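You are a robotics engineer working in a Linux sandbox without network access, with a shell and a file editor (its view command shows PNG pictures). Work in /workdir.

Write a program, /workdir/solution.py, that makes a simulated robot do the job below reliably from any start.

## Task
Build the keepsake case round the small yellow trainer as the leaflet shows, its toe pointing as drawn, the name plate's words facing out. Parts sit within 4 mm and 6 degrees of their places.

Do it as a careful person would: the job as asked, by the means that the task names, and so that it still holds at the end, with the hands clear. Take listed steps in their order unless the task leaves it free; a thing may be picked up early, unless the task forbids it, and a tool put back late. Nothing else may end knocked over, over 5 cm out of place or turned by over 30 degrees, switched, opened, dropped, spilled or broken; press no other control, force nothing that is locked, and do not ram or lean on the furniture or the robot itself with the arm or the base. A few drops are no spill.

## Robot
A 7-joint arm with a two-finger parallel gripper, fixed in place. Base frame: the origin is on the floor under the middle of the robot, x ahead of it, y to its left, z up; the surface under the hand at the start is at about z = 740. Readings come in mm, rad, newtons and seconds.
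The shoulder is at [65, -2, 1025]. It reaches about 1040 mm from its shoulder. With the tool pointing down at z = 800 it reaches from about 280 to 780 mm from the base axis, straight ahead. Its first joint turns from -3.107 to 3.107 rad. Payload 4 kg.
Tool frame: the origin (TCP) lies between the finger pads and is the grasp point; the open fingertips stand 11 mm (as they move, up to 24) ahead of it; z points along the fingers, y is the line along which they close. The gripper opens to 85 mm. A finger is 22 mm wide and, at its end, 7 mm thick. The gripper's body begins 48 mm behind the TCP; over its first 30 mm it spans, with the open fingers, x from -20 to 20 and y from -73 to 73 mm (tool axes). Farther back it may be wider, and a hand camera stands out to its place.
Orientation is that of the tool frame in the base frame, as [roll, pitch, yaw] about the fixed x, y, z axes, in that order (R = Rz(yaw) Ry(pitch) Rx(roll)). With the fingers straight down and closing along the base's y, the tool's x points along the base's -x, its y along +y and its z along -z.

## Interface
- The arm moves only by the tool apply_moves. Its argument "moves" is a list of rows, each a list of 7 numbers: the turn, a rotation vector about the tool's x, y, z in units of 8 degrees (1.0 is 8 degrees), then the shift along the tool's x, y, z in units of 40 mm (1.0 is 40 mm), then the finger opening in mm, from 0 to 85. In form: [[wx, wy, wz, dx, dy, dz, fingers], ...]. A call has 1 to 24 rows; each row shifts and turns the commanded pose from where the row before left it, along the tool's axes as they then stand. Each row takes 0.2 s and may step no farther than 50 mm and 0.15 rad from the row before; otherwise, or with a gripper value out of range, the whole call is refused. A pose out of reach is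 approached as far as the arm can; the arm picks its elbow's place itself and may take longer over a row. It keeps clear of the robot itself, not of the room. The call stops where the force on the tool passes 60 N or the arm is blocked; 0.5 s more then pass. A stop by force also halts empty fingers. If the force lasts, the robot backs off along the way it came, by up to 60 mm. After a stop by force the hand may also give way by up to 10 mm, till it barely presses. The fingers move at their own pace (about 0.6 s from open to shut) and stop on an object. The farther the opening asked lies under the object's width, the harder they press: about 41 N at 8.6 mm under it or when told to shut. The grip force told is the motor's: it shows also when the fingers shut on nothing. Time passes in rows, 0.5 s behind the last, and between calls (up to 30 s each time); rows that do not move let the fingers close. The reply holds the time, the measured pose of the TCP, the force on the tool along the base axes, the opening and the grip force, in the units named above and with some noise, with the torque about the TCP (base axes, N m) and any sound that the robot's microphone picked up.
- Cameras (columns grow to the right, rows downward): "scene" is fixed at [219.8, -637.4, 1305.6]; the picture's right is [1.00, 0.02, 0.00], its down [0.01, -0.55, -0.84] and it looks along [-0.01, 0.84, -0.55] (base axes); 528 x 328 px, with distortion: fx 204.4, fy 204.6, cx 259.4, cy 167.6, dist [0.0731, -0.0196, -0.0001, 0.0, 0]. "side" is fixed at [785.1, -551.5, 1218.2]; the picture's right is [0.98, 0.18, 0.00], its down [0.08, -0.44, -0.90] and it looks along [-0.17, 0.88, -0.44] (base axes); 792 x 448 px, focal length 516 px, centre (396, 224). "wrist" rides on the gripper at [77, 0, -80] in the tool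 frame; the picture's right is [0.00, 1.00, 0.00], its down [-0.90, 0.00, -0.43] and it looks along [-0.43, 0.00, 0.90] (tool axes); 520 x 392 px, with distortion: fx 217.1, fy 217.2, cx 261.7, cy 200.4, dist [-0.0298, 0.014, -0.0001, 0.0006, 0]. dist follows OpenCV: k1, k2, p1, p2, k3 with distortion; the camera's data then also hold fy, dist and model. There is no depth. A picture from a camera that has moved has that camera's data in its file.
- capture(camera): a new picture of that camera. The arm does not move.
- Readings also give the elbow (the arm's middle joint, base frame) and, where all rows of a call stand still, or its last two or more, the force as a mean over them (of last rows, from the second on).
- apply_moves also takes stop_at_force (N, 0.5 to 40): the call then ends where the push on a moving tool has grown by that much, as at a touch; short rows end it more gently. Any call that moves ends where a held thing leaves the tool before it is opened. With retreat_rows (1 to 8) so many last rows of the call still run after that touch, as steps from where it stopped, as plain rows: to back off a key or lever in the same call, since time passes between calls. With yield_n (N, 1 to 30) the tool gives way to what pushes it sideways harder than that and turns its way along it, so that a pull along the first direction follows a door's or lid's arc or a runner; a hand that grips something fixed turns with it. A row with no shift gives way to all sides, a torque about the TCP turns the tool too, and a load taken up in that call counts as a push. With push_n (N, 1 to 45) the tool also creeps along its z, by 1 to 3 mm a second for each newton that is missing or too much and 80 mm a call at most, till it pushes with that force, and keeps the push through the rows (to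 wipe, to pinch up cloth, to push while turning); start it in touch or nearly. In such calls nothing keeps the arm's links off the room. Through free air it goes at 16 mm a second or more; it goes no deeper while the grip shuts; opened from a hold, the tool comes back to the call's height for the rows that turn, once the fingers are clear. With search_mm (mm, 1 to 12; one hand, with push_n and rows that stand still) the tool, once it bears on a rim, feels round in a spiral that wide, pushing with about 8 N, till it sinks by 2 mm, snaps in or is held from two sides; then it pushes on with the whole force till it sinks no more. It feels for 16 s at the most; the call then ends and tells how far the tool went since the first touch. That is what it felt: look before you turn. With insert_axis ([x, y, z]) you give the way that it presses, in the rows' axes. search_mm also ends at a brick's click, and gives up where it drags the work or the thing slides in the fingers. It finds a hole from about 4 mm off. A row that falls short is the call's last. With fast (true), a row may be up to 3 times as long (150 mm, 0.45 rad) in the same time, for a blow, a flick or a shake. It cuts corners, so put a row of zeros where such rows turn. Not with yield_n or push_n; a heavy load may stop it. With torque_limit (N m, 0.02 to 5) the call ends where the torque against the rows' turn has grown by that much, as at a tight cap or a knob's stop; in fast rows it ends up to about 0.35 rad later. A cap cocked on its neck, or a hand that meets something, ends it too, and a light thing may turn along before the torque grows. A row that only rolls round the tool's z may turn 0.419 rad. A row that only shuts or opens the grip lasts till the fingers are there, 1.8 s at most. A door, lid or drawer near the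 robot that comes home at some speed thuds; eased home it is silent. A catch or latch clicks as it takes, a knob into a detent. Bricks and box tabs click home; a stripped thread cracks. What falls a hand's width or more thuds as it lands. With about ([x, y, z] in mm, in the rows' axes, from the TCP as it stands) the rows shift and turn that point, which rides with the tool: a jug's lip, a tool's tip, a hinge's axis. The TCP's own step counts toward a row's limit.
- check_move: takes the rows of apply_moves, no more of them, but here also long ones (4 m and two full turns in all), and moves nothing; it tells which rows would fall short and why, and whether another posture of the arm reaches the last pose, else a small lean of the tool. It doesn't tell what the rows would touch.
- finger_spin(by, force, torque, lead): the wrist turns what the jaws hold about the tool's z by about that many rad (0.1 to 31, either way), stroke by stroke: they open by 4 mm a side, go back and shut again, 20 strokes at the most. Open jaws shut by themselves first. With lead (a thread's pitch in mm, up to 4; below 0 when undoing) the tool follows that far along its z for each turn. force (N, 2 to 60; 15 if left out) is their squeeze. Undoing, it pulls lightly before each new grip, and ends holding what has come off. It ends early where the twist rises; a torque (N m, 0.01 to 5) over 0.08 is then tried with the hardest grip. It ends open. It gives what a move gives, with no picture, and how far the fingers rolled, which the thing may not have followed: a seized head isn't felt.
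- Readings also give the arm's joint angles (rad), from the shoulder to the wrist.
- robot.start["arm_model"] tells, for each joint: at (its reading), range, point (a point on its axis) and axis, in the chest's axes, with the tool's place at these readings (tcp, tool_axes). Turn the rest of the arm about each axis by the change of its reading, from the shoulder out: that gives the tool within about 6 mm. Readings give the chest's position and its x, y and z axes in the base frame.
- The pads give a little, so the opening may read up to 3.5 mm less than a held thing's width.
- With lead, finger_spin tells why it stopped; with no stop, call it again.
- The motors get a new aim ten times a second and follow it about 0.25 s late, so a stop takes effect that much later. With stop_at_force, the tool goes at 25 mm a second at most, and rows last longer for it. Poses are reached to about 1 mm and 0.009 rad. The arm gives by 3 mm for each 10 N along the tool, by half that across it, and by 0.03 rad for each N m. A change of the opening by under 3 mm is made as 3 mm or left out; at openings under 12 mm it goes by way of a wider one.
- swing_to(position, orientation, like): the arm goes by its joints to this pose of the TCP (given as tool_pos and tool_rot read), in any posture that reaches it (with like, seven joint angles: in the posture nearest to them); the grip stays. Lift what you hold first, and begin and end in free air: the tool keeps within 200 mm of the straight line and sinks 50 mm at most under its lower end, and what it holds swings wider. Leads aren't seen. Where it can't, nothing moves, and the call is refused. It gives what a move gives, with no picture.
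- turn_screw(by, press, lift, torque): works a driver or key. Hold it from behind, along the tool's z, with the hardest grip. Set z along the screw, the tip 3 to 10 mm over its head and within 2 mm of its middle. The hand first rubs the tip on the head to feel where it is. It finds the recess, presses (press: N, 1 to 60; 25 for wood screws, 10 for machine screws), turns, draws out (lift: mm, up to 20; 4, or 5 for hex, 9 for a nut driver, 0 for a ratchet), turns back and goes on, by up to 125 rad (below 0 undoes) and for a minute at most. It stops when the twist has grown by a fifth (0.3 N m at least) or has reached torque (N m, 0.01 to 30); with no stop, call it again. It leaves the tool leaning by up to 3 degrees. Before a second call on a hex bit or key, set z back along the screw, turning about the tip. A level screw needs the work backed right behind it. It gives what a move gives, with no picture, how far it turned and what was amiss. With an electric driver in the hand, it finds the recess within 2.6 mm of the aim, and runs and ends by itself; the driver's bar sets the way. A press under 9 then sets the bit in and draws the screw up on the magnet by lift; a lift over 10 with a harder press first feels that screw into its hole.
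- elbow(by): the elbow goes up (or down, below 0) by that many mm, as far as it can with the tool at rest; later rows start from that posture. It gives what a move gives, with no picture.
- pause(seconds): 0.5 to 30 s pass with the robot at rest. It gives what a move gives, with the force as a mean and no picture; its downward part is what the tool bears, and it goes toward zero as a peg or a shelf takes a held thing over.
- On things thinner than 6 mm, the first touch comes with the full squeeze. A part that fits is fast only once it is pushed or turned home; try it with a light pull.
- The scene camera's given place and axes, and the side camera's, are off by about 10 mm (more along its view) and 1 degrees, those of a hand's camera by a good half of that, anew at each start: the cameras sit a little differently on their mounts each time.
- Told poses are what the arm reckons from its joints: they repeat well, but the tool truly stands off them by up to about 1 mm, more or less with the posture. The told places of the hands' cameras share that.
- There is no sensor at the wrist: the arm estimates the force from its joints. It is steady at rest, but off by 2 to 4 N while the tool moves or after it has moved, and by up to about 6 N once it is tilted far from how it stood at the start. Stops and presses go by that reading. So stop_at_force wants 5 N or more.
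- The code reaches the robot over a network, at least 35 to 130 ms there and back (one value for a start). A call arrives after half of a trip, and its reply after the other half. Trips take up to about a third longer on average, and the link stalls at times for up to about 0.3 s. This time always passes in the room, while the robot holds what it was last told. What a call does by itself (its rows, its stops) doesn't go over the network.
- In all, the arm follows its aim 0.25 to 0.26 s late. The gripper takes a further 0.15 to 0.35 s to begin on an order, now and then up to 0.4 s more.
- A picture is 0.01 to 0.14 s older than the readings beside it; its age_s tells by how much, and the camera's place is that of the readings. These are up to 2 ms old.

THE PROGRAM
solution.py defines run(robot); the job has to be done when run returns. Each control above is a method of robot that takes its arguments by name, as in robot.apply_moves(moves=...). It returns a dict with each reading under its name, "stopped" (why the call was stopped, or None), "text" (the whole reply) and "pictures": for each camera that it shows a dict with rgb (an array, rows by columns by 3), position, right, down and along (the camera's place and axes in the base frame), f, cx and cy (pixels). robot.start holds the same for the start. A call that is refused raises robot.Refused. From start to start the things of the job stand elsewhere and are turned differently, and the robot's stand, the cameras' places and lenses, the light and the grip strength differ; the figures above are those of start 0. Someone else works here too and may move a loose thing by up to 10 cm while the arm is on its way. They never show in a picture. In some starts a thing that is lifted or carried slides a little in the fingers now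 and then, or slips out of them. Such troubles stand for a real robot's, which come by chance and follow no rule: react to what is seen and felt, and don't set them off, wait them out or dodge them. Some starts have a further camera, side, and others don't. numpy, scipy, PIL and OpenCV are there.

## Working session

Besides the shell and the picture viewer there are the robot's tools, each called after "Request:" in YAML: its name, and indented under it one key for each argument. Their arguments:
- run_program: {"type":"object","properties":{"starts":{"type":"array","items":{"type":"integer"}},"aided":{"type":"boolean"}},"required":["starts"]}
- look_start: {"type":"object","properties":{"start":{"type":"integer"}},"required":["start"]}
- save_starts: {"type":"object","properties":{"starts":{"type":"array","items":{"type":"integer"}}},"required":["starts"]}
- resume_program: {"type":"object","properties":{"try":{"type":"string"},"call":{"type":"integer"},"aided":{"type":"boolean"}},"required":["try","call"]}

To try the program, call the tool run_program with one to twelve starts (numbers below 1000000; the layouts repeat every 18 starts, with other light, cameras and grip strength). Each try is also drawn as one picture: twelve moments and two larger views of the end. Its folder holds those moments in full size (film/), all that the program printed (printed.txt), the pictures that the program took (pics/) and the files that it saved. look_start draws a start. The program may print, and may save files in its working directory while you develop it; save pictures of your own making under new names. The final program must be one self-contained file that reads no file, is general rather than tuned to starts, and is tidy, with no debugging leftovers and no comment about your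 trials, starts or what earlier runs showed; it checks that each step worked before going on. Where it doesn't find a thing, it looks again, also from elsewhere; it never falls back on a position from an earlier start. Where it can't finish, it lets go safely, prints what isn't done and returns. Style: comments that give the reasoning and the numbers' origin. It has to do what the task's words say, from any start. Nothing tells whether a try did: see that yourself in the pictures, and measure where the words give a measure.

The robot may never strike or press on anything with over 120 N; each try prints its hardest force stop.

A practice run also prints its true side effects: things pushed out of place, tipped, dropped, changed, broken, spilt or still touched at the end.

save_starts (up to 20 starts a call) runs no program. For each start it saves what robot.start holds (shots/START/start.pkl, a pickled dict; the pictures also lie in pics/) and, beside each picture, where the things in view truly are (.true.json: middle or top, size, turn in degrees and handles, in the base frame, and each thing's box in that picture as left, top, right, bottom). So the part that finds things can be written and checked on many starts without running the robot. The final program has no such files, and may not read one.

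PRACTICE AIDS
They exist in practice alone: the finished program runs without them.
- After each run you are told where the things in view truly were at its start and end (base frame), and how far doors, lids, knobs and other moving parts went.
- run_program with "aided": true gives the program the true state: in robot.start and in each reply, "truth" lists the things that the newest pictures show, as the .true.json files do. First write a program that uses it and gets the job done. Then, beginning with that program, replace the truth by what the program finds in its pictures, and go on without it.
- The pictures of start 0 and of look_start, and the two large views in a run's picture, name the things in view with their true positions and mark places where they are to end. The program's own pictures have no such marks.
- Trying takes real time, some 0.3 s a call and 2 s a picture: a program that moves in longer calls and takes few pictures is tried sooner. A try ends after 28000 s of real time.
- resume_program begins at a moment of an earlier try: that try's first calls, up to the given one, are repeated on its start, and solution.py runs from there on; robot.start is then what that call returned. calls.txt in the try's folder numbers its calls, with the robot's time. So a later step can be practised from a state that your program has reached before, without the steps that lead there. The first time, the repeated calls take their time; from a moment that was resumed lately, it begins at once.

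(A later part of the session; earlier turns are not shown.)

```bash
cd /workdir; cat src/g_bench.py
```

```text
# --------------------------------------------------------------------------- getting about

class Bench:
    """The arm among the things: what it sees of them, and the ways that keep clear of them."""

    TOP = Boxes.of((-1500, 1500, -1500, 1500, TABLE - 50, TABLE))

    def __init__(self, robot):
        self.robot, self.arm = robot, Arm(robot)
        self.mount = told_mount(robot.start['pictures']['wrist'], self.arm.pose)
        self.cast, self.shaken = None, False   # the light's colour; whether something has just fallen
        others, self.parts = kit()
        self.leaflet, self.base, self.board, self.rack = others
        self.things = others + self.parts

    @property
    def held(self):
        return next((part for part in self.parts if part.bearer is self.arm), None)

    def solids(self, but=(), opaque=False):
        """The boxes of all that is known and not in the hand."""
        return sum((thing.shape.solids.at(thing.pose) for thing in self.things
                    if thing.local is not None and thing.bearer is not self.arm and thing not in but
                    and not (opaque and thing.shape.glass)), Boxes())

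    def load(self):
        """The hand with what it holds, in the tool frame."""
        held = self.held
        return hand(self.arm.gap) + (held.shape.solids.at(held.local) if held else Boxes())

    @property
    def safe(self):
        """The height above which only the leaflet is in the way, wherever things are moved to."""
        # A part that is lost may be standing on its end.
        return 25 + max([TRAY + 118] + [TABLE + 225 if part.lost_at is not None else part.shape.solids.at(part.pose).heights[1]
                                        for part in self.parts if part.local is not None and part is not self.held])

    # ---- ways

    def column(self, pose, load, height):
        """Poses up from `pose` till `load` is above `height`; they bend where the reach ends."""
        poses, rise = [pose], height - load.at(pose).heights[0]
        count = max(0, int(np.ceil(rise / 25)))
        wrist = self.arm.wrist(pose)
        inward = np.r_[wrist[:2], 0] / np.hypot(*wrist[:2]) * (-3 if np.linalg.norm(wrist) > 500 else 3)
        for _ in range(count):
            pose = shift(z=rise / count) @ pose
            while self.arm.spare_reach(pose) < min(8, self.arm.spare_reach(shift(*inward) @ pose)):
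                pose = shift(*inward) @ pose
            poses.append(pose)
        return poses

    def swing_room(self, postures, load):
        """The least gap on a swing by the joints through these postures; it may not sag much either."""
        solids = self.solids() + self.TOP.at(shift(z=self.safe - 40 - TABLE))
        return min(load.at(self.arm.forward(joints)[0]).gap(solids)
                   for one, two in zip(postures, postures[1:])
                   for joints in np.linspace(one, two, 3 + int(np.abs(two - one).max() / 0.06)))

    def travel(self, goal):
        """Straight up, over everything and straight down to `goal`, feeling for a touch there."""
        load = self.load()
        self.checked(self.arm.line(*self.column(self.arm.aim, load, self.safe + 10)[1:]))
        down = self.column(goal, load, self.safe + 10)[::-1]
        ends = [self.arm.aim, down[0]]
        postures = [np.array(self.arm.reading['joint angles']), self.arm.posture(down[0])]
        # A swing bulges and sags; if the plain one comes near anything, go higher and further in.
        routes = []
        for rise, inward in ((0, 0), (40, 40), (80, 100), (140, 180)):
            stops = [shift(*turn(z=self.arm.bearing(end[:3, 3]))[:2, 0] * -min(
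                inward, np.linalg.norm(end[:2, 3]) - 400), rise) @ end for end in ends if rise]
            joints = [self.arm.posture(stop) for stop in stops] + postures[1:]
            routes.append((self.swing_room(postures[:1] + joints, load), stops + ends[1:], joints))
            if routes[-1][0] >= min([22] + [load.at(end).gap(self.solids()) - 4 for end in ends]):
                break
        room, stops, joints = max(routes, key=lambda route: route[0])
        if room < 4:
            raise Trouble('there is no clear way for the hand')
        for stop, posture in zip(stops, joints):
            self.checked(self.arm.swing(stop, posture))
        self.checked(self.arm.line(*down[1:], stop_at_force=10))

    def checked(self, stopped):
        """For a move through what should be free air."""
        held = self.held
        if held and ('left the tool' in (stopped or '') or not held.grip.holds(self.arm.gap)):
            note('slipped', held, six_of(held.pose), six_of(held.taken_from[0]))
            held.lost_at, self.shaken = held.pose[:3, 3], True
            # A pane often drops back into its slot, where it shows best to a look at that very place.
            held.astray, held.doubtful = held.astray or not held.shape.glass, True
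            held.put(*held.taken_from)
            raise Trouble(f'the {held.name} slipped out of the fingers')
        if stopped:
            raise Trouble(f'the arm was stopped on its way ({stopped})')

    # ---- pictures

    def shoot(self):
        """A picture at rest, as it may be 0.14 s older than the arm's reading."""
        self.arm.rest_a_moment()
        return View(self.robot.capture(camera='wrist')['pictures']['wrist'], self.arm.pose, self.arm.gap)

    def past_the_load(self, view):
        held = self.held
        return view.behind(held.shape.solids.at(held.pose)) if held and not held.shape.glass else view

    def gaze(self):
        """The camera's best line of sight past the fingers and what they hold, in the tool frame."""
        # The fingers fill the picture's lower part; the rest is centred 10 degrees off the tool's z.
        lines = np.array([turn(y=out)[:3, 2] for out in (-10, -3, 4, 10)])
        held, eye = self.held, self.mount[:3, 3]
        if held is None:
            return lines[0]
        return lines[held.shape.solids.at(held.local).hide(eye, eye + 300 * lines, slack=-8).argmin()]

    def viewpoint(self, point, headings, lean=0.0, higher=0.0):
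        """The pose over everything, nearest to those asked for, from which a point is seen; if any."""
        load, solids, options, gaze = self.load(), self.solids(), [], self.gaze()
        for heading, aside, out, more in itertools.product(
                headings, (0, -25, 25, -50, 50), (0, 15, 30, 45, 60), (0, 40, 80)):
            pose = pointing_down(heading + aside, lean - out)
            sight = pose[:3, :3] @ gaze
            pose[:3, 3] = point - pose[:3, :3] @ self.mount[:3, 3]
            back = (self.safe + 10 + higher + more - load.at(pose).heights[0]) / -sight[2]
            pose[:3, 3] -= back * sight
            roll = abs(self.arm.roll(pose))
            if self.arm.spare_reach(pose) > 10 and roll < 140 and 0 < back < 700:
                options.append((abs(aside) / 25 + out / 15 + more / 40 + roll / 200, pose))
        options.sort(key=lambda option: option[0])
        return next((pose for _, pose in options if load.at(pose).gap(solids) > 25), None)

    def look_from(self, pose):
        if pose is None:
            raise Trouble('there is no place to look from')
        self.travel(pose)
        return self.past_the_load(self.shoot())

    def look_at(self, point, headings, lean=0.0, higher=0.0):
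        return self.look_from(self.viewpoint(point, headings, lean, higher))

    def look_round(self, point, higher=0.0):
        """Two views of a point, from sides at right angles."""
        return [self.look_at(point, [self.arm.bearing(point) + side], higher=higher) for side in (-45, 45)]

    def look_about(self, point, higher=0.0):
        """Up to four views of a point, each slanting by some 30 degrees from another side."""
        poses = [self.viewpoint(point, [self.arm.bearing(point) + side], lean, higher)
                 for side, lean in ((-45, 20), (-45, -40), (45, -40), (45, 20))]
        return [self.look_from(pose) for pose in poses if pose is not None]

    # ---- finding things

    def fit(self, thing, views, pose=None, hunt=3.0, **options):
        pose, shape = thing.pose if pose is None else pose, thing.shape
        options.setdefault('spread', shape.spread)
        fit = Fit(shape.edges, shape.solids, pose, self.solids([thing], opaque=True), views, self.mount,
                  pose @ shape.foot, hunt=hunt, **options)
        fit.good = fit.support >= shape.enough and fit.weakest >= 0.6 * shape.enough
        return fit

    def spot(self, thing, views, middle, radius, marks=(), taken=()):
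        """A loose thing's rough pose by its colours, and how well they agree."""
        marks, middle = thing.shape.marks + list(marks), np.r_[middle[:2], thing.level]
        if thing is not self.leaflet:   # whose drawings have the colours of the kit
            views = [view.behind(LEAFLET.solids.at(self.leaflet.pose)) for view in views]
        pose, _ = search(marks, views, self.mount, self.cast, middle, radius, range(0, 360, 5), 5, taken)
        return search(marks, views, self.mount, self.cast, pose[:3, 3], 16, yaw_of(pose) + np.arange(-6, 7), 2)

    def settle(self, thing, views, pose, hunt=5.0):
        """The best fit near a rough pose, or near one of its twins if that is clearly better."""
        # Any one way of closing in may be caught by a wrong edge; bold outlines allow a second one.
        ways = [dict(hunt=hunt)] + [dict(hunt=0, reaches=(12, 8, 5, 3))] * (thing.bearer is None)
        fits = [max((self.fit(thing, views, self.fit(thing, views, pose @ turn(z=angle), **way).pose, hunt - 3)
                     for way in ways), key=lambda fit: fit.support) for angle in (0, *thing.shape.twins)]
        note('twins', thing.name, [round(float(fit.support), 2) for fit in fits])
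        return max(fits, key=lambda fit: fit.support + 0.1 * (fit is fits[0]))

    def confirm(self, thing, views):
        """Whether the base or a tray is about where it was; if so, it is measured afresh."""
        if thing is self.base and self.parts[-1].bearer is thing:
            return True   # the lid hides it
        fit = self.fit(thing, views)
        note('confirm', thing, fit)
        if fit.good:
            thing.put(shift(*fit.pose[:2, 3], thing.level) @ turn(z=yaw_of(fit.pose)))
        return fit.good

    def survey(self):
        """Find everything from high up; where that fails, add views from further out and elsewhere."""
        views = []
        # A view takes in some 100 degrees.
        for bearings, radius in (((70, 45, 20, -5), 400), ((95, -30, -55), 400), ((-15, 10, 35, 60), 500)):
            try:
                for bearing in bearings:
                    self.travel(turn(z=bearing) @ shift(radius, 0, 1130) @ pointing_down(0, -35))
                    views.append(self.shoot())
                return self.identify(views)
            except Trouble as trouble:
                print(f'Looking again: {trouble}.')
        raise Stuck('the kit is not found')

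    def identify(self, views):
        """Place the loose things by their colours and then, with the camera's mount known, exactly."""
        self.cast = table_chroma(views)
        loose = [thing for thing in self.things if thing.level]
        middle = np.mean([view.tool[:2, 3] for view in views], axis=0) * 1.6
        for thing in loose:
            # The rack is much like a part of the board.
            pose, agreed = self.spot(thing, views, middle, 560, thing.marks, [self.board.pose] if thing is self.rack else [])
            note('survey', thing.name, six_of(pose)[[0, 1, 5]].round(), '%.2f' % agreed)
            if agreed < 0.6:
                raise Trouble(f'the {thing.name} is not seen')
            thing.put(pose)
        for part in self.parts:
            if part.holder:
                part.put(part.holder.pose @ part.home, part.holder)
        views = views + self.calibrate(views)
        loose.remove(self.base)
        for thing in loose:
            fit = self.settle(thing, views, self.spot(thing, views, thing.pose[:3, 3], 40, thing.marks)[0])
            note('settled', thing, fit)
            thing.put(fit.pose)
        for tray in (self.rack, self.board):
            self.turn_right_way(tray, views)

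    def turn_right_way(self, tray, views):
        """A tray's outline fits both ways round; the right one is that in which its parts show."""
        poses, shown = [tray.pose, tray.pose @ turn(z=180)], []
        for pose in poses:
            tray.put(pose)
            shown.append(np.mean([self.fit(part, views).support for part in self.parts if part.bearer is tray]))
        note('right way', tray.name, np.array(shown))
        tray.put(poses[np.argmax(shown)])
        # Stray edges alone support a model by about 0.3.
        if max(shown) < 0.4:
            raise Trouble(f'the parts on the {tray.name} are not seen')

    def calibrate(self, far_views):
        """Measure the base and the camera's mount together, from four sides; returns those views.

        Turned about the base, an error of the mount moves round with the hand, and so shows.
        """
        point = self.base.pose[:3, 3]
        views = [self.look_at(point, [self.arm.bearing(point) + side]) for side in (-130, -45, 45, 130)]
        free = dict(spread=(10, 10, 0, 0, 0, 3), mount_spread=(6, 6, 6, 0.7, 0.7, 0.7))
        others = self.solids([self.base], opaque=True)
        # The felt comes first, as its bold outline can be caught from far off.
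        felt = Fit(BASE.edges[:4], BASE.solids, self.base.pose, others, views + far_views, self.mount,
                   self.base.pose, reaches=(24, 16, 10, 6, 3), **free)
        fit = max((Fit(BASE.edges, BASE.solids, pose, others, views + far_views, felt.mount, pose, **free)
                   for pose in (felt.pose, felt.pose @ turn(z=180))), key=lambda fit: fit.support)
        note('calibrated', self.base, fit, six_of(inv(self.mount) @ fit.mount))
        if fit.support < 0.8:
            raise Trouble('the views of the base do not agree')
        self.mount = fit.mount
        self.base.put(fit.pose)
        return views

    def find_again(self, thing):
        """Whether a loose thing that isn't where it was can be found; it may have been moved by 100 mm."""
        point = thing.pose[:3, 3]
        views = []
        for higher, radius in ((80, 140), (180, 300)):
            views += self.look_round(point, higher)
            pose, _ = self.spot(thing, views, point, radius)
            if thing.shape in (RACK, BOARD) and abs(wrap(yaw_of(pose) - yaw_of(thing.pose))) > 90:
                pose = pose @ turn(z=180)
            fit = self.settle(thing, views, pose)
            note('found again', thing, fit)
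            if fit.good:
                thing.put(fit.pose)
                return True
        return False

    def clues(self, part, views):
        """What the views show of a part's colours, beyond all else that is known."""
        known = [(self.TOP, 'table'), (Boxes.of((*FELT, 0, 1.3)).at(self.base.pose), 'felt')] + [
            (thing.shape.solids.at(thing.pose), 'mixed' if thing.shape in (TRAINER, LEAFLET) else thing.shape.colours)
            for thing in self.things if thing is not part]
        return [Clues(view, self.mount, self.cast, known, part.shape.colours.split()) for view in views]

    def seek(self, part):
        """Find a part that has fallen, however it lies: by its colours from afar, then from close by."""
        shape, views = part.shape, []
        point = np.r_[(part.pose[:3, 3] if part.lost_at is None else part.lost_at)[:2], FLOOR]
        guesses = [part.pose] + [self.base.pose @ place for place in part.places]
        part.astray = True
        for radius, higher in ((280, 0), (450, 100)):
            part.lost_at = point
            views += self.look_about(point, higher)
            # What it fell on may have been pushed a little.
            for thing in self.things:
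                if thing.level and thing is not part and thing is not self.leaflet:
                    fit = self.fit(thing, views)
                    note('review', thing, fit)
                    if fit.good and len(fit.hits) > 80:
                        thing.put(fit.pose, thing.bearer)
            ground, others = Ground(self.solids([part]), point), self.solids([part], opaque=True)
            clues = self.clues(part, views)
            poses, _ = likely_poses(shape, clues, ground, point, radius, guesses)
            part.put(poses[0])
            part.lost_at, middle = None, (part.pose @ shape.middle)[:3, 3]
            near = self.look_about(middle)
            views += near
            poses, cover = likely_poses(shape, clues + self.clues(part, near), ground, middle, 60, [*poses[:3], *guesses])
            fit = best_fit(shape, poses, cover, views, self.mount, others)
            note('sought', part, fit, '%.2f' % fit.colours, fit.pose[2, :3])
            if len(fit.hits) > 150 and fit.support - shape.enough > max(0, 0.1 - 2 * fit.colours):
                break
        else:
            part.lost_at = point
            raise Stuck(f'the {part.name} is not to be found')
        pose = ground.snapped(shape, fit.pose)
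        if shape is POST:
            pose = by_its_grooves(pose, views, self.mount, others)
        if shape.glass and tilt_of(pose) > 90:
            pose = shape.turned(pose, turn(x=180))
        part.put(pose, self.base if shape is LID and self.covers_case(pose) else None)
        return views

    def covers_case(self, pose):
        return pose[2, 3] > FLOOR + 100 and np.linalg.norm(pose[:2, 3] - self.base.pose[:2, 3]) < 130
```

```bash
cd /workdir; cat src/h_job.py
```

```text
# --------------------------------------------------------------------------- the job

class Job(Bench):
    """Takes each part from where it stands to its place in the case."""

    LIFT = 28.0    # out of a holder, whose rails are 18 mm high, with room to spare
    HOVER = 18.0   # over the point where a part begins to go in; it may have slid down in the fingers
    SLIDE = 40.0   # the fingers reach 36 mm down a part; beyond that it is out of them
    # A hole draws a part in from about 1.3 mm off, so these offsets cover some 2.5 mm all round.
    NUDGES = [(0, 0)] + [turn(z=angle)[:2, 0] * 1.5 for angle in (90, 270, 30, 210, 150, 330)]

    def __init__(self, robot):
        super().__init__(robot)
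        self.slid = np.eye(4)   # how far the base has been slid in all

    # ---- choosing a grip

    def off_and_up(self, part, grip, way, height):
        """The open hand's poses from a grip up to `height`: straight up, or by `way` if the part has fallen."""
        *way, last = way if part.astray else way[:1]
        return way + self.column(last, hand(grip.opening), height)

    def strain(self, part, poses, ways, rise):
        """How awkward each of the grips' ways (last axis) is for the arm with a part at each of `poses`."""
        return np.max([self.arm.strain(poses[..., None, :, :] @ [way[end] for way in ways], rise)
                       for end in ((0, -1) if part.astray else (0,))], axis=0)

    def costs(self, part, grips, goals, entry, start=None):
        """What it costs to bring a part to each goal by each grip (last axis), taking it at `start`."""
        return ([grip.cost for grip in grips] + self.strain(part, goals, [grip.leaving for grip in grips], entry + self.HOVER)
                + (0 if start is None else self.strain(part, start, [grip.taking for grip in grips], self.LIFT)))

    def choose(self, part, grips, goals, entry, dislike=0.0):
        """Set the cheapest grip that leaves room round the hand at both ends; returns its goal's index."""
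        solids, safe = self.solids([part]) + self.TOP, self.safe
        # Round a fallen part, the fingertips have to come close to what it lies on.
        tight, tips = (0.5, shift(z=-3)) if part.astray else (1.5, np.eye(4))

        def room(boxes, poses, least=15.0):
            for pose in poses:
                least = least and min(least, boxes.at(pose).gap(solids, 15))
                least *= least > tight
            return least

        rooms = {part.grip: 15.0} if part is self.held else {
            grip: room(hand(grip.opening), self.off_and_up(part, grip, self.upright(part) @ grip.taking, safe))
            for grip in grips if self.arm.strain(part.pose @ grip.taking[0], self.LIFT) < np.inf}
        grips, best, choice = [grip for grip in rooms if rooms[grip]], np.inf, None
        if not grips:
            return None
        costs = (self.costs(part, grips, goals, entry, None if part is self.held else part.pose).T + dislike).T
        least = costs + [12 / max(rooms[grip], 2) for grip in grips]
        for goal, k in zip(*np.unravel_index(np.argsort(least, axis=None), least.shape)):
            if least[goal, k] >= best:
                break
            grip = grips[k]
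            boxes = hand(grip.opening) + fingers(grip.width).at(tips)
            gap = room(boxes, self.column(goals[goal] @ grip.pose, boxes, safe), rooms[grip])
            gap = gap and room(hand(grip.opening), self.off_and_up(part, grip, goals[goal] @ grip.leaving, safe), gap)
            if gap and costs[goal, k] + 12 / max(gap, 2) < best:
                best, choice, part.grip = costs[goal, k] + 12 / max(gap, 2), goal, grip
        note('plan', part, round(float(best), 1), len(grips), len(goals), part.grip and six_of(part.grip.pose))
        return choice

    def plan(self, part):
        """Choose a grip and a place in the case."""
        choice = self.choose(part, part.grips, self.base.pose @ part.places, part.entry)
        part.place = None if choice is None else part.places[choice]
        return choice is not None

    def rests(self, part):
        """Where a fallen part can be set down: groups of (poses, how deep it goes in, into what), the upright first.

        A post or the wall stands on its pegs on level ground, a sheet in its holder or its place. A
        sheet can also stand on its end in the holder, and all but a pane can be picked up lying.
        """
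        shape, home = part.shape, part.holder.pose @ part.home
        frames, solids = [thing.pose for thing in (self.base, self.rack, self.board)], self.solids([part])

        def level(way, marks=Boxes()):
            return Ground(solids + marks, self.base.pose[:3, 3]).level_spots(shape, way, frames), FREE, None

        def held_in(*angles):
            poses = [shape.turned(home, turn(y=angle) @ turn(z=yaw)) for angle in angles for yaw in (0, 180)]
            return np.array([shift(z=TRAY - shape.solids.at(pose).heights[0]) @ pose for pose in poses]), part.sunk, part.holder

        if shape in (POST, WALL):
            ways = [turn(x=90), turn(x=-90)] + [turn(y=90), turn(y=-90)] * (shape is POST)
            return [level(np.eye(4), BASE_MARKS.at(self.base.pose))] + [level(way) for way in ways]
        # Stood on a corner, 10 degrees short of its balance, it drops upright between the rails.
        tilt = np.degrees(np.arctan2(*shape.solids.half[0, ::2])) - 10
        return ([held_in(*[up + share * tilt for share in (0, -0.5, 0.5, -1, 1) for up in (0, 180)[:1 + shape.glass]]),
                 (self.base.pose @ part.places, part.entry, self.base)]
                + [held_in(90), held_in(-90)] * (shape is not LONG_PANE)
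                + [level(turn(x=angle)) for angle in (90, -90) if shape is PLATE])

    def plan_rest(self, part):
        """Choose a grip and where to set a part down for a new one; returns the latter, as for set_down()."""
        groups = self.rests(part) if part.astray and part.holder else [(part.taken_from[0][None], part.sunk, part.holder)]
        upright, dislikes = groups[0][0], []
        for poses, *_ in groups:
            dislike = np.abs(np.linalg.norm(poses[:, :2, 3], axis=1) - 570) / 80 + 3 * len(dislikes[:1])
            dislike += 8 * (1 - np.abs(poses[:, 2, :3]).max(1)) ** 0.5
            if len(poses) and len(upright) and abs(poses[0, 2, 2]) < 0.5:
                # The arm can't always turn it upright at once; then the grip after this one has to.
                ground = part.shape.solids.at(poses[0]).heights[0]
                grips = [grip for grip in odd_grips(part) if hand(grip.opening).at(poses[0] @ grip.taking[0]).heights[0] > ground]
                finish = self.costs(part, grips, upright[::1 + len(upright) // 200], FREE).min(0)
                dislike += 10 + (finish + self.strain(part, poses, [grip.taking for grip in grips], self.LIFT)).min(1)
                dislike += 30 * (np.abs(poses - part.pose)[:, :3] < (0.5, 0.5, 0.5, 40)).all((1, 2))
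            dislikes.append(dislike)
        rests = [(pose, entry, holder) for poses, entry, holder in groups for pose in poses]
        poses, entries = np.array([rest[0] for rest in rests]), [rest[1] for rest in rests]
        grips = list(odd_grips(part))
        if part.shape.glass and part is not self.held:
            grips += scoops(part, Ground(self.solids([part]), part.pose[:3, 3]))
        choice = self.choose(part, grips, poses, min(entries), np.concatenate(dislikes))
        if choice is None:
            raise Stuck(f'no grip on the {part.name} is both within reach and clear')
        note('rest', part, six_of(poses[choice]), poses[choice][2, :3], len(part.grip.taking), 'tilt', 180 - tilt_of(part.pose @ part.grip.taking[0]), part.grip.cost)
        return rests[choice]

    def handy_case(self):
        """Where the base should be slid for all its places to be well within reach, if anywhere."""
        case = self.base.pose
        outward = turn(z=self.arm.bearing(case[:3, 3]))[:3, :3]
        grid = np.arange(-120, 61, 6), np.arange(-30, 31, 15), np.arange(-32, 33, 4)
        moves = np.array(list(itertools.product(*grid)))

        def moved(move):
            return shift(*outward @ (*move[:2], 0)) @ case @ turn(z=move[2])

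        cases = np.array([moved(move) for move in moves])
        # A cost of 4 is still easy. A slide may end a step of the grid short, so those count too.
        costs = [self.costs(part, part.grips, cases[:, None] @ part.places, part.entry,
                            None if part.astray else part.pose).min((1, 2))
                 for part in self.parts if part.bearer is not self.base]
        strain = np.clip(np.array(costs) - 4, 0, 100).sum(0)
        strain = maximum_filter(strain.reshape([len(ticks) for ticks in grid]), (3, 1, 3)).ravel()
        effort = moves.any(1) + np.hypot(moves[:, 0], moves[:, 1]) / 60 + np.abs(moves[:, 2]) / 40
        # Beyond 5 cm or 30 degrees in all, the base would count as out of place: only as a last resort.
        whole = self.slid @ inv(case) @ cases
        effort += 20 * ((np.hypot(whole[:, 0, 3], whole[:, 1, 3]) > 44) | (whole[:, 0, 0] < np.cos(np.radians(26))))
        solids = self.solids([self.base] + [part for part in self.parts if part.bearer is self.base])
        for move in moves[np.argsort(strain + effort)]:
            if not move.any():
                return None
            if min(BASE.solids.at(moved(move * share)).gap(solids) for share in (1, 0.5)) > 6:
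                return moved(move)

    # ---- taking

    def locate(self, part):
        """Measure a part where it stands, after making sure of what it stands in; returns the views."""
        for _ in range(0 if part.astray else 3):
            if part.holder and part.bearer is part.holder:
                part.put(part.holder.pose @ part.home, part.holder)
            point, yaw = part.shape.solids.at(part.pose).middle[0], yaw_of(part.pose)
            if part.bearer is None:
                views = self.look_round(point)
            else:
                views = [self.look_at(point, [yaw - 90, yaw + 90], -45 if part.shape is PLATE else 0)]
            if part.bearer is None or self.confirm(part.bearer, views):
                # What has been put back may stand anywhere along its slot.
                fit = max((self.settle(part, views, part.pose @ shift(x), 3)
                           for x in ((0, -9, 9, -18, 18) if part.taken_from else (0,))), key=lambda fit: fit.support)
                note('located', part, fit)
                if fit.good:
                    part.put(fit.pose, part.bearer)
                    if part.shape is PLATE and self.faces_back(part, views[0]):
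                        part.put(part.pose @ turn(z=180), part.bearer)
                    part.lost_at = None
                    return views
                if part.lost_at is not None:
                    break
            if not self.find_again(part.bearer or part):
                break
        return self.seek(part)

    def faces_back(self, plate, view):
        """Whether the words are on the plate's +y side: they stand on grey, its back is bare brass."""
        side = np.sign(carry(inv(plate.pose), view.eye(self.mount))[1])
        face = [[(x, 1.5 * side, z) for x in range(-20, 21, 2)] for z in range(-15, -6, 2)]
        yellow = np.median(sample(chroma(view), view.pixels(carry(plate.pose, face), self.mount))[..., 1])
        note('brass', side, round(float(yellow - self.cast[1]), 2), carry(inv(plate.pose), view.eye(self.mount)))
        return (yellow - self.cast[1] > 0.6) == (side < 0)

    def upright(self, part):
        """A part's pose once the pads have squared it: a leaning sheet stands up on its foot."""
        if part.shape is LID or part.astray:
            return part.pose
        foot = part.pose @ part.shape.foot
        return shift(*foot[:3, 3]) @ turn(z=yaw_of(foot)) @ inv(part.shape.foot)

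    def grasp(self, part, views):
        """Close the fingers on a part by the chosen grip."""
        arm, grip = self.arm, part.grip
        above = part.shape.solids.at(part.pose).heights[1] + 15
        arm.fingers(grip.opening)
        self.travel(self.off_and_up(part, grip, self.upright(part) @ grip.taking, above)[-1])
        if not part.astray:
            # A last look, from close by: it may have been moved while the arm was on its way.
            view = self.shoot()
            fit = self.fit(part, views + [view], hunt=2)
            near = self.fit(part, [view], fit.pose, hunt=0)
            note('before the grip', part, fit, near)
            if not (fit.good and near.support > 0.8 * part.shape.enough):
                part.miss()
                raise Trouble(f'the {part.name} is no longer where it was seen')
            part.put(fit.pose, part.bearer)
        way = self.off_and_up(part, grip, self.upright(part) @ grip.taking, above)
        stopped = arm.line(*way[::-1], speed=40, stop_at_force=12 if part.shape.glass and part.astray else 8)
        # Next to a fallen part, the fingertips may well touch what it lies on.
        if not stopped or np.linalg.norm(arm.pose[:3, 3] - way[0][:3, 3]) < 3:
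            arm.fingers(max(0, grip.width - 15))
            arm.rest_a_moment()
        gap = arm.gap
        if not grip.holds(gap):
            arm.fingers(grip.opening)
            reached = np.argmin([np.linalg.norm((pose - arm.pose)[:3, 3]) for pose in way])
            self.checked(arm.line(*way[reached + 1:], speed=50))
            part.miss()
            raise Trouble(f'the fingers stand {gap} mm apart at the {part.name}' + f' ({stopped})' * bool(stopped))
        if part.bearer is not self.base:
            part.taken_from = self.upright(part), part.bearer
        # The pads centre the part and square it; only in their plane does it stay as it stood.
        off = six_of(inv(arm.pose) @ way[0]) * (1, 0, 1, 0, 1, 0)
        part.put(arm.pose @ step(off) @ inv(grip.pose), arm)

    def pick(self, part, views):
        """Take a part and lift it clear of what it stood in."""
        self.grasp(part, views)
        fit = self.in_hand(part, self.shoot())
        part.as_gripped = fit.change[:6] if fit.support > 0.6 else np.zeros(6)
        note('gripped', part, self.arm.gap, fit)
        clear = part.shape.solids.at(part.pose).heights[0] + self.LIFT
        self.checked(self.arm.line(*self.column(self.arm.aim, part.shape.solids.at(part.local), clear), speed=30))

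    # ---- placing

    def in_hand(self, part, view):
        """Fit a held part: it can slide and turn in the plane of the pads."""
        frame = view.tool @ shift(z=fingertip(part.grip.width) - 11)
        return Fit(part.shape.edges, part.shape.solids, view.tool @ part.local, Boxes(), [view], self.mount,
                   frame, (3, 0.3, 3, 0.3, 3, 0.3), hunt=4)

    def follow_slide(self, part):
        """Allow for a slide in the fingers. Set against the fit at the grip, the model's errors cancel."""
        fit = self.in_hand(part, self.shoot())
        slide = (fit.change[:6] - part.as_gripped) * (1, 0, 1, 0, 1, 0)
        note('in hand', part, slide, fit)
        if fit.support > 0.6 and (np.abs(slide) > 1 + 2 * fit.doubt[:6]).any():
            note('SLID', part, slide)
            part.put(fit.frame @ step(slide) @ inv(fit.frame) @ part.pose, self.arm)

    def follow_turn(self, trainer):
        """Allow for the pinch on its round heel having turned the trainer, as it does by up to 4 degrees."""
        view, heel = self.shoot(), trainer.pose @ HEEL
        # Meanwhile it is squashed by 10 to 20 % between the fingers, and bulges by 2 %.
        squashes = [inv(trainer.local) @ np.diag([1.02, length, 1.02, 1]) @ trainer.local
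                    for length in np.arange(0.8, 0.93, 0.02)]
        fit = max((Fit(carry(squash, TRAINER.edges), TRAINER.solids, trainer.pose, self.solids(opaque=True), [view],
                       self.mount, heel, (2, 0.7, 0.7, 0.5, 0.7, 2), hunt=3) for squash in squashes),
                  key=lambda fit: fit.support)
        if fit.support > TRAINER.enough:
            trainer.put(heel @ turn(z=fit.change[5]) @ inv(heel) @ trainer.pose, self.arm)
        note('in hand', trainer, fit)

    def see(self, thing, sides=(-90, 90)):
        """A view of the base or a tray from over its middle, in which it is measured."""
        for _ in range(2):
            view = self.look_at(thing.pose[:3, 3], yaw_of(thing.pose) + np.array(sides))
            if self.confirm(thing, [view]):
                return view
            self.find_again(thing)
        raise Trouble(f'the {thing.name} is not seen')

    def hover(self, part):
        """Bring a part over its place, and measure the case from there unless the lid hides it."""
        for _ in range(4):
            if not self.plan(part):
                raise Trouble(f'the {part.name} does not reach its place in this grip')
            self.travel(shift(z=part.entry + self.HOVER) @ self.base.pose @ part.place @ inv(part.local))
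            view = self.shoot()
            note('hover', part)
            self.checked(None)
            if part.shape is LID or self.confirm(self.base, [self.past_the_load(view)]):
                return
            self.find_again(self.base)
        raise Trouble('the case is not seen from over its place')

    def lower(self, goal, speed):
        """Move a held part till it is there or meets something; the reading is up to 4 N off."""
        self.arm.line(goal, speed=speed, stop_at_force=9)
        self.checked(None)

    def feel_down(self, part, place, entry, aside, clear):
        """Go `aside` of a place at the height `clear`, and down till the part rests; returns its height."""
        arm = self.arm
        goal = place @ shift(*aside) @ inv(part.local)

        def height():
            return part.pose[2, 3] - place[2, 3]

        if height() < clear:
            self.checked(arm.line(shift(z=goal[2, 3] + clear - arm.aim[2, 3]) @ arm.aim, speed=20))
        self.lower(shift(z=clear) @ goal, 15)
        arm.rest_a_moment()
        # The joints stop a little short of their aim, and stay so on the way down.
        goal = shift(*(arm.aim - arm.pose)[:2, 3] * 0.7) @ goal
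        self.lower(shift(z=max(entry - 7, -3)) @ goal, 8)
        if entry > 7 and (not arm.reading['stopped'] or height() < entry / 2):
            # 3 mm beyond its place the arm presses with about 5 N.
            self.lower(shift(z=-3) @ goal, 20 if entry > 20 else 8)
        note('felt', part, np.array(aside), height(), arm.force)
        return height()

    def seat(self, part, place, entry):
        """Put a held part `entry` deep into a place; where it lands on the rim, try a little aside."""
        home = min(entry / 2, 20)
        height = self.feel_down(part, place, entry, (0, 0), entry + self.HOVER - 5)
        if height < -2.3 and entry < FREE:
            raise Trouble(f'the {part.name} finds nothing to rest on')
        if height < home:
            return
        # It is on the rim, or it is home and has slid down in the fingers: a touch well beside the
        # opening, where there is only rim, tells by how much.
        most = height if height < self.SLIDE else max(height - entry, 0)
        slide = self.feel_down(part, place, entry, (0, -6), entry + most + 4) - entry
        part.put(shift(z=-np.clip(slide, 0, self.SLIDE)) @ part.pose, self.arm)
        if not any(self.feel_down(part, place, entry, nudge, entry + 4) < home for nudge in self.NUDGES):
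            raise Trouble(f'the {part.name} does not go in')

    def release(self, part, pose, bearer):
        """Let go of a part that rests at `pose`, and rise clear of it."""
        arm, grip = self.arm, part.grip
        part.put(pose, bearer)
        arm.fingers(grip.width + 12)
        way, clear = arm.aim @ inv(grip.pose) @ grip.leaving, part.shape.solids.at(pose).heights[1] + 25
        self.checked(arm.line(*self.off_and_up(part, grip, way, clear), speed=50))

    def verify(self, part):
        """See that a part sits in its place, with a millimetre and two degrees to spare."""
        views = [self.see(self.base)]
        # A pane barely shows there; but it was felt to go down its whole height between the posts.
        if part.shape.glass:
            return
        for last in (False, True):
            fit = self.fit(part, views)
            off = six_of(inv(part.pose) @ fit.pose)
            note('placed', part, fit, off)
            if fit.good and np.linalg.norm(off[:3]) < 3 and np.linalg.norm(off[3:]) < 4:
                return
            if not last:
                views.append(self.see(self.base, (0, 180)))
        if fit.good:
            part.put(fit.pose, self.base)
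        raise Trouble(f'the {part.name} is not seen in its place')

    def set_down(self, part, pose, entry, holder):
        """Set a held part down for a new grip. A holder is measured first, as it may have been pushed."""
        if holder:
            local = inv(holder.pose) @ pose
            self.see(holder)
            pose = holder.pose @ local
        self.travel(shift(z=entry + self.SLIDE) @ pose @ inv(part.local))
        self.seat(part, pose, entry)
        self.release(part, pose, holder)
        # A pane is the same both ways up, so one that stands level in the rack is as the kit had it.
        if part.shape.glass and holder is self.rack and abs(pose[2, 2]) > 0.999:
            part.astray = False

    def put_back(self):
        self.set_down(self.held, *self.plan_rest(self.held))

    def draw_case_near(self):
        """Slide the base by its wall where some of its places are hard to reach; returns whether it did."""
        wall = self.parts[0]
        goal = self.handy_case() if wall.bearer is self.base else None
        if goal is None:
            return False
        note('handy', six_of(inv(self.base.pose) @ goal))
        views = self.locate(wall)
        if self.choose(wall, wall.grips, (goal @ wall.place)[None], 0) is None:
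            return False
        self.grasp(wall, views)
        before = self.base.pose
        self.arm.line(goal @ inv(before) @ self.arm.aim, speed=15, stop_at_force=20)
        case = wall.pose @ inv(wall.place)
        self.base.put(shift(*case[:2, 3], FLOOR) @ turn(z=yaw_of(case)))
        self.release(wall, self.base.pose @ wall.place, self.base)
        # The wall twists in the fingers, so the base lags behind.
        self.see(self.base)
        self.slid = self.slid @ inv(before) @ self.base.pose
        note('slid', six_of(self.slid))
        return True

    def take(self, part):
        """Get a part into the hand by a grip that will do for its place."""
        # The case is best moved while it is still empty.
        for _ in range(2 * (part is self.parts[1] and not part.taken_from)):
            if not self.draw_case_near():
                break
        for _ in range(4):
            if part.shape is LID and part.taken_from:   # in the hand, it will hide the case
                self.see(self.base)
            views = self.locate(part)
            if tilt_of(part.pose) < 40 and self.plan(part):
                return self.pick(part, views)
            if part.astray and part.holds:
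                rest = self.plan_rest(part)
                self.pick(part, views)
                self.set_down(part, *rest)
            elif not self.draw_case_near():
                break
        raise Trouble(f'no grip on the {part.name} will do for its place')

    def build_in(self, part, attempts=7):
        """One step of the leaflet; after a trouble it goes on from whatever state things are in."""
        second_go = False
        for _ in range(attempts):
            try:
                # What has failed twice in one grip gets a new one; a pane does so at once, as the
                # camera sees it edge-on and can't tell whether it has turned in the fingers.
                if self.held and (second_go or part.shape.glass or part.grip not in part.grips):
                    self.put_back()
                second_go = self.held is part
                if not second_go:
                    self.take(part)
                self.hover(part)
                if part.shape is TRAINER:
                    self.follow_turn(part)
                elif second_go or part.shape is LID:   # which goes in too little for a slide to be felt
                    self.follow_slide(part)
                self.seat(part, self.base.pose @ part.place, part.entry)
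                part.astray = False
                self.release(part, self.base.pose @ part.place, self.base)
                return self.verify(part)
            except Trouble as trouble:
                print(f'Trouble with the {part.name}: {trouble}.')
        raise Stuck(f'the {part.name} could not be put in')

    def disturbed(self):
        """The parts that have to be put in again after a fall: only the trainer stands loose in the case."""
        trainer = next(part for part in self.parts if part.shape is TRAINER)
        shaken, self.shaken = self.shaken, False
        try:
            if shaken and trainer.bearer is self.base and self.parts[-1].bearer is not self.base:
                self.verify(trainer)
        except Trouble as trouble:
            print(f'After the fall, {trouble}.')
            return [trainer]
        return []

    def stand_clear(self):
        """Leave nothing in the hand, and the hand above everything."""
        try:
            if self.held:
                self.put_back()
            self.arm.line(*self.column(self.arm.aim, self.load(), self.safe + 10)[1:])
        except Stuck as trouble:
            print(f'While clearing up: {trouble}.')


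def run(robot):
    job = Job(robot)
    to_do = list(job.parts)
    try:
        job.survey()
        while to_do:
            job.build_in(to_do[0])
            to_do[:1] = job.disturbed()
        print('The case is built.')
    except Stuck as trouble:
        print(f'Stopped: {trouble}. Not in place: {", ".join(part.name for part in to_do)}.')
    job.stand_clear()
```

```bash
cd /workdir; cat src/c_see.py src/d_search.py src/e_fit.py
```

```text
# --------------------------------------------------------------------------- pictures

class View:
    """A picture of the wrist camera, with the hand as it stood."""

    def __init__(self, picture, tool, opening):
        self.rgb = picture['rgb']
        self.image = self.rgb.astype(np.float32)
        self.tool, self.opening = tool, opening
        self.focal = np.array([picture['f'], picture.get('fy', picture['f'])])
        self.centre = np.array([picture['cx'], picture['cy']])
        self.dist = picture.get('dist', [0.0] * 5)
        self.in_front = fingers(opening).at(tool)

    def behind(self, solids):
        """The same view, knowing of more that is in the way."""
        view = copy.copy(self)
        view.in_front = self.in_front + solids
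        return view

    def keen(self):
        """The same view with the redness as a fourth colour, which is what a pane changes most."""
        view = copy.copy(self)
        view.image = np.dstack([0.7 * self.image, 400 * chroma(self)[..., 0]])
        return view

    def pixels(self, points, mount):
        """Where points (..., 3) show; `mount` is the camera's pose in the tool frame."""
        local = carry(inv(self.tool @ mount), points)
        depth = np.maximum(local[..., 2], 1.0)
        x, y = np.clip(local[..., 0] / depth, -2, 2), np.clip(local[..., 1] / depth, -2, 2)
        k1, k2, p1, p2, k3 = self.dist
        r = x * x + y * y
        gain = 1 + r * (k1 + r * (k2 + r * k3))
        bent = [x * gain + 2 * p1 * x * y + p2 * (r + 2 * x * x),
                y * gain + p1 * (r + 2 * y * y) + 2 * p2 * x * y]
        return np.stack(bent, -1) * self.focal + self.centre

    def rays(self, mount):
        """The line of sight of every pixel, as a unit vector."""
        pixels = np.indices(self.rgb.shape[1::-1], float).T.reshape(-1, 1, 2)
        flat = cv2.undistortPoints((pixels - self.centre) / self.focal, np.eye(3), np.array(self.dist))
        rays = np.c_[flat[:, 0], np.ones(len(flat))] @ (self.tool @ mount)[:3, :3].T
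        return (rays / np.linalg.norm(rays, axis=1)[:, None]).reshape(self.rgb.shape)

    def eye(self, mount):
        return (self.tool @ mount)[:3, 3]

    def shows(self, points, mount):
        """Which points (n, 3) are in the picture and not behind the fingers."""
        pixels = self.pixels(points, mount)
        inside = ((pixels > 3) & (pixels < np.array(self.rgb.shape[1::-1]) - 4)).all(1)
        inside[inside] = ~self.in_front.hide(self.eye(mount), points[inside], slack=-1.5)
        return inside


def told_mount(picture, tool):
    """The wrist camera's pose in the tool frame as told, which is off by up to some 12 mm."""
    camera = shift(*picture['position'])
    axes = np.column_stack([picture['right'], picture['down'], picture['along']])
    camera[:3, :3] = Rotation.from_matrix(axes).as_matrix()
    return inv(tool) @ camera


def sample(image, pixels):
    """The image's values at pixels (rows, columns, 2), between the pixel centres too."""
    return cv2.remap(image, pixels.astype(np.float32), None, cv2.INTER_CUBIC,
                     borderMode=cv2.BORDER_REPLICATE)


# --------------------------------------------------------------------------- finding by colour

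# Each material's log(red/green) and log(green/blue), less those of the blue-grey table.
MATERIALS = dict(table=(0, 0), white=(0.09, 0.05), pine=(0.17, 0.24), oak=(0.37, 0.37),
                 felt=(-0.06, -0.26), yellow=(0.30, 0.75))


def chroma(view):
    logs = np.log(cv2.GaussianBlur(view.rgb, (0, 0), 0.8).astype(np.float32) + 8)
    return logs[..., :2] - logs[..., 1:]


def table_chroma(views):
    """The light's cast: the table is the least red of the greyish things, and fills much."""
    values = np.concatenate([chroma(view)[:230:2, ::2].reshape(-1, 2) for view in views])
    values = values[np.abs(values[:, 1]) < 0.15]
    return np.median(values[values[:, 0] < np.percentile(values[:, 0], 45)], axis=0)


def materials(view, cast):
    """Each pixel's nearest material, as an index; the first ratio varies half as much."""
    values = np.minimum(chroma(view) - cast, (1.0, 0.75))[:, :, None]
    return (((values - np.array(list(MATERIALS.values()))) * (2, 1)) ** 2).sum(3).argmin(2)


def ring(x0, x1, y0, y1, z, grow=0.0, count=8):
    """Points along the sides of a level rectangle that is grown by `grow`."""
    x0, x1, y0, y1 = x0 - grow, x1 + grow, y0 - grow, y1 + grow
    along = (np.arange(count) + 0.5) / count
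    return ([(x0 + (x1 - x0) * t, y, z) for t in along for y in (y0, y1)]
            + [(x, y0 + (y1 - y0) * t, z) for t in along for x in (x0, x1)])


def search(marks, views, mount, cast, middle, radius, yaws, cell, taken=()):
    """The upright pose within `radius` of `middle` at which most marks show their colour.

    Marks are groups of (materials, points of the thing). Returns the pose and the share of
    points that agree, each group counting the same and a point that isn't shown as 0.3.
    It keeps 150 mm from the poses that are `taken`.
    """
    extent = max(np.linalg.norm(np.array(points)[:, :2], axis=1).max() for _, points in marks)
    inner, border = int(radius / cell), int(extent / cell) + 1
    ticks = cell * np.arange(-inner - border, inner + border + 1.0)
    labels = [materials(view, cast) for view in views]

    def level(z):
        """For each material, the share of the views that show it at this height."""
        points = np.stack(np.broadcast_arrays(ticks[:, None], ticks, z), -1).reshape(-1, 3) + middle
        votes = np.zeros((len(MATERIALS), len(points)), np.float32)
        for view, label in zip(views, labels):
            shown = np.flatnonzero(view.shows(points, mount))
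            column, row = np.round(view.pixels(points[shown], mount)).astype(int).T
            votes[label[row, column], shown] += 1
        return votes.reshape(-1, len(ticks), len(ticks))

    levels = {z: level(z) for z in {point[2] for _, points in marks for point in points}}
    layers = []
    for names, points in marks:
        wanted = [list(MATERIALS).index(name) for name in names.split()]
        for z in {point[2] for point in points}:
            total = levels[z].sum(0)
            share = np.where(total > 0, levels[z][wanted].sum(0) / np.maximum(total, 1), 0.3)
            layers.append(((share / len(points) / len(marks)).astype(np.float32),
                           [point for point in points if point[2] == z]))
    size, best = 2 * inner + 1, (None, -1.0)
    barred = np.zeros((size, size), np.float32)
    for pose in taken:
        cv2.circle(barred, ((pose[:3, 3] - middle)[1::-1] / cell + inner).astype(int).tolist(), 150 // cell, -1, -1)
    for yaw in yaws:
        score = barred.copy()
        for layer, points in layers:
            for i, j in np.round(carry(turn(z=yaw), points)[:, :2] / cell).astype(int) + border:
                score += layer[i:i + size, j:j + size]
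        score = cv2.GaussianBlur(score, (0, 0), 1.0)
        i, j = np.unravel_index(score.argmax(), score.shape)
        if score[i, j] > best[1]:
            best = shift(*middle) @ shift(cell * (i - inner), cell * (j - inner)) @ turn(z=yaw), score[i, j]
    return best


# --------------------------------------------------------------------------- measuring by edges

class Trace:
    """A model's edges as points in one view, and how sharp the picture is across each."""

    PITCH = 0.25  # pixels between the samples across an edge

    def __init__(self, view, mount, edges, solids, reach):
        lengths = np.linalg.norm(edges[:, 1] - edges[:, 0], axis=1)
        counts = np.clip(lengths / 3, 2, 24).astype(int)
        which = np.repeat(np.arange(len(edges)), counts)
        share = np.concatenate([(np.arange(count) + 1) / (count + 1) for count in counts])
        ways = (edges[:, 1] - edges[:, 0])[which]
        points = edges[which, 0] + share[:, None] * ways
        pixels = view.pixels(points, mount)
        along = view.pixels(points + ways / lengths[which, None], mount) - pixels
        scale = np.linalg.norm(along, axis=1)
        shown = view.shows(points, mount) & ~solids.hide(view.eye(mount), points) & (scale > 0.15)
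        self.view, self.points, self.pixels = view, points[shown], pixels[shown]
        self.which = which[shown]
        along = along[shown] / scale[shown, None]
        self.across = np.column_stack([along[:, 1], -along[:, 0]])
        self.offsets = np.arange(-reach, reach + self.PITCH / 2, self.PITCH)
        self.strength = np.zeros((len(self.points), len(self.offsets)), np.float32)
        self.dark = np.zeros(len(self.points), bool)
        if shown.any():
            # The change of colour over 1.5 pixels, three lines side by side against the grain.
            spots = np.arange(-reach - 0.75, reach + 0.75 + self.PITCH / 2, self.PITCH)
            lines = self.pixels[:, None] + spots[:, None] * self.across[:, None]
            colour = sum(sample(view.image, lines + side * along[:, None]) for side in (-1, 0, 1)) / 3
            self.strength = np.linalg.norm(colour[:, 6:] - colour[:, :-6], axis=2)
            self.dark = colour[..., :3].max((1, 2)) < 60

    def slopes(self, frame, mount):
        """Pixels across each edge for a unit of step() of the thing in `frame`, and of the mount."""
        moved = [self.view.pixels(carry(frame @ step(unit) @ inv(frame), self.points), mount)
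                 for unit in 0.01 * np.eye(6)]
        moved += [self.view.pixels(self.points, mount @ step(unit)) for unit in 0.01 * np.eye(6)]
        return ((np.array(moved) - self.pixels) * self.across).sum(2).T / 0.01

    def nearest(self, least):
        """For each point, the offset of the best edge, nearer ones preferred, and if there is one."""
        g, rows = self.strength, np.arange(len(self.points))
        peak = (g[:, 1:-1] >= g[:, :-2]) & (g[:, 1:-1] > g[:, 2:]) & (g[:, 1:-1] > least)
        nearness = 1 / (1 + (2 * self.offsets[1:-1] / self.offsets[-1]) ** 2)
        k = (peak * np.sqrt(g[:, 1:-1]) * nearness).argmax(1) + 1
        a, b, c = g[rows, k - 1], g[rows, k], g[rows, k + 1]
        return self.offsets[k] + self.PITCH * (a - c) / np.minimum(2 * (a - 2 * b + c), -1e-6), peak.any(1)


class Fit:
    """Moves a model until its edges lie on those in the views.

    It is free to move by step() in `frame`, about as far as the six `spread` values say (0: not
    at all). With `hunt`, every place within that many spreads is tried before it is refined.
    """

    LEAST = 9.0   # the weakest change of colour that counts as an edge; the grain makes about 4
    NOISE = 0.6   # pixels; more than an edge point's scatter, as neighbours share their errors

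    def __init__(self, edges, solids, pose, others, views, mount, frame, spread,
                 hunt=0.0, reaches=(3, 2, 1.5, 1.5), mount_spread=(0,) * 6):
        self.model, self.others, self.views = (edges, solids), others, views
        self.start, self.start_mount, self.frame = pose, mount, frame
        self.spread = np.r_[spread, mount_spread].astype(float)
        self.change = np.zeros(12)
        if hunt:
            self.hunt(hunt)
        for reach in reaches:
            self.refine(reach)
        traces = self.traces(1.5)
        found = [trace.nearest(self.LEAST) for trace in traces]
        self.hits = np.concatenate([there & (np.abs(offset) < 0.8) for offset, there in found])
        # An edge that isn't found in deep shadow says little against the fit.
        counts = np.where(np.concatenate([trace.dark for trace in traces]) & ~self.hits, 0.3, 1)
        self.support = self.hits.sum() / max(counts.sum(), 12)
        # A model that is off along its length still finds its long edges, so those along its x and
        # along its y are also counted apart. Edges under 8 mm are too short to be told apart.
        spans = np.abs(edges[:, 1] - edges[:, 0])[np.concatenate([trace.which for trace in traces])]
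        groups = [(spans.argmax(1) == way) & (spans.max(1) > 8) for way in (0, 1)]
        self.weakest = min([self.support] + [self.hits[group].sum() / counts[group].sum()
                                             for group in groups if group.sum() >= 9])

    @property
    def pose(self):
        return self.frame @ step(self.change[:6]) @ inv(self.frame) @ self.start

    @property
    def mount(self):
        return self.start_mount @ step(self.change[6:])

    def traces(self, reach):
        edges, solids = self.model
        return [Trace(view, self.mount, carry(self.pose, edges), solids.at(self.pose) + self.others, reach)
                for view in self.views]

    def slopes(self, traces):
        frame = self.frame @ step(self.change[:6])
        return np.concatenate([trace.slopes(frame, self.mount) for trace in traces])

    def hunt(self, spreads):
        """Try a grid, about a pixel fine, over the three freedoms that move the edges most."""
        slopes = self.slopes(self.traces(1))
        if len(slopes) < 6:
            return
        sweep = np.sqrt((slopes ** 2).mean(0)) * self.spread * spreads
        free = [k for k in np.argsort(-sweep)[:3] if sweep[k] > 0]
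        grid = np.array(list(itertools.product(*[
            np.linspace(-1, 1, 2 * int(min(sweep[k], 15)) + 3) * self.spread[k] * spreads for k in free])))
        reach = int(min(np.abs(slopes[:, free]).dot(grid[-1]).max(), 60)) + 2
        strength = np.concatenate([trace.strength for trace in self.traces(reach)])
        strength = strength / (strength + 2 * self.LEAST)   # a faint edge counts nearly like a bold one
        score = -0.002 * len(slopes) * ((grid / self.spread[free]) ** 2).sum(1)
        for slope, profile in zip(slopes[:, free], strength):
            spots = np.round((grid @ slope + reach) / Trace.PITCH).astype(int)
            score += profile[np.clip(spots, 0, len(profile) - 1)]
        self.change[free] = grid[score.argmax()]

    def refine(self, reach):
        """Least squares on the edges found within `reach` pixels, stray ones weighted down."""
        traces = self.traces(reach)
        offsets, there = map(np.concatenate, zip(*[trace.nearest(self.LEAST) for trace in traces]))
        free = self.spread > 0
        slopes, offsets = self.slopes(traces)[there][:, free], offsets[there]
        prior, change = self.spread[free] ** -2, np.zeros(free.sum())
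        for _ in range(5):
            weight = self.NOISE ** -2 / (1 + ((offsets - slopes @ change) / (reach / 3)) ** 2)
            normal = slopes.T @ (slopes * weight[:, None]) + np.diag(prior)
            change = np.linalg.solve(normal, slopes.T @ (weight * offsets) - prior * self.change[free])
        self.change[free] += change
        self.doubt = np.zeros(12)
        self.doubt[free] = np.sqrt(np.diag(np.linalg.inv(normal)))
```

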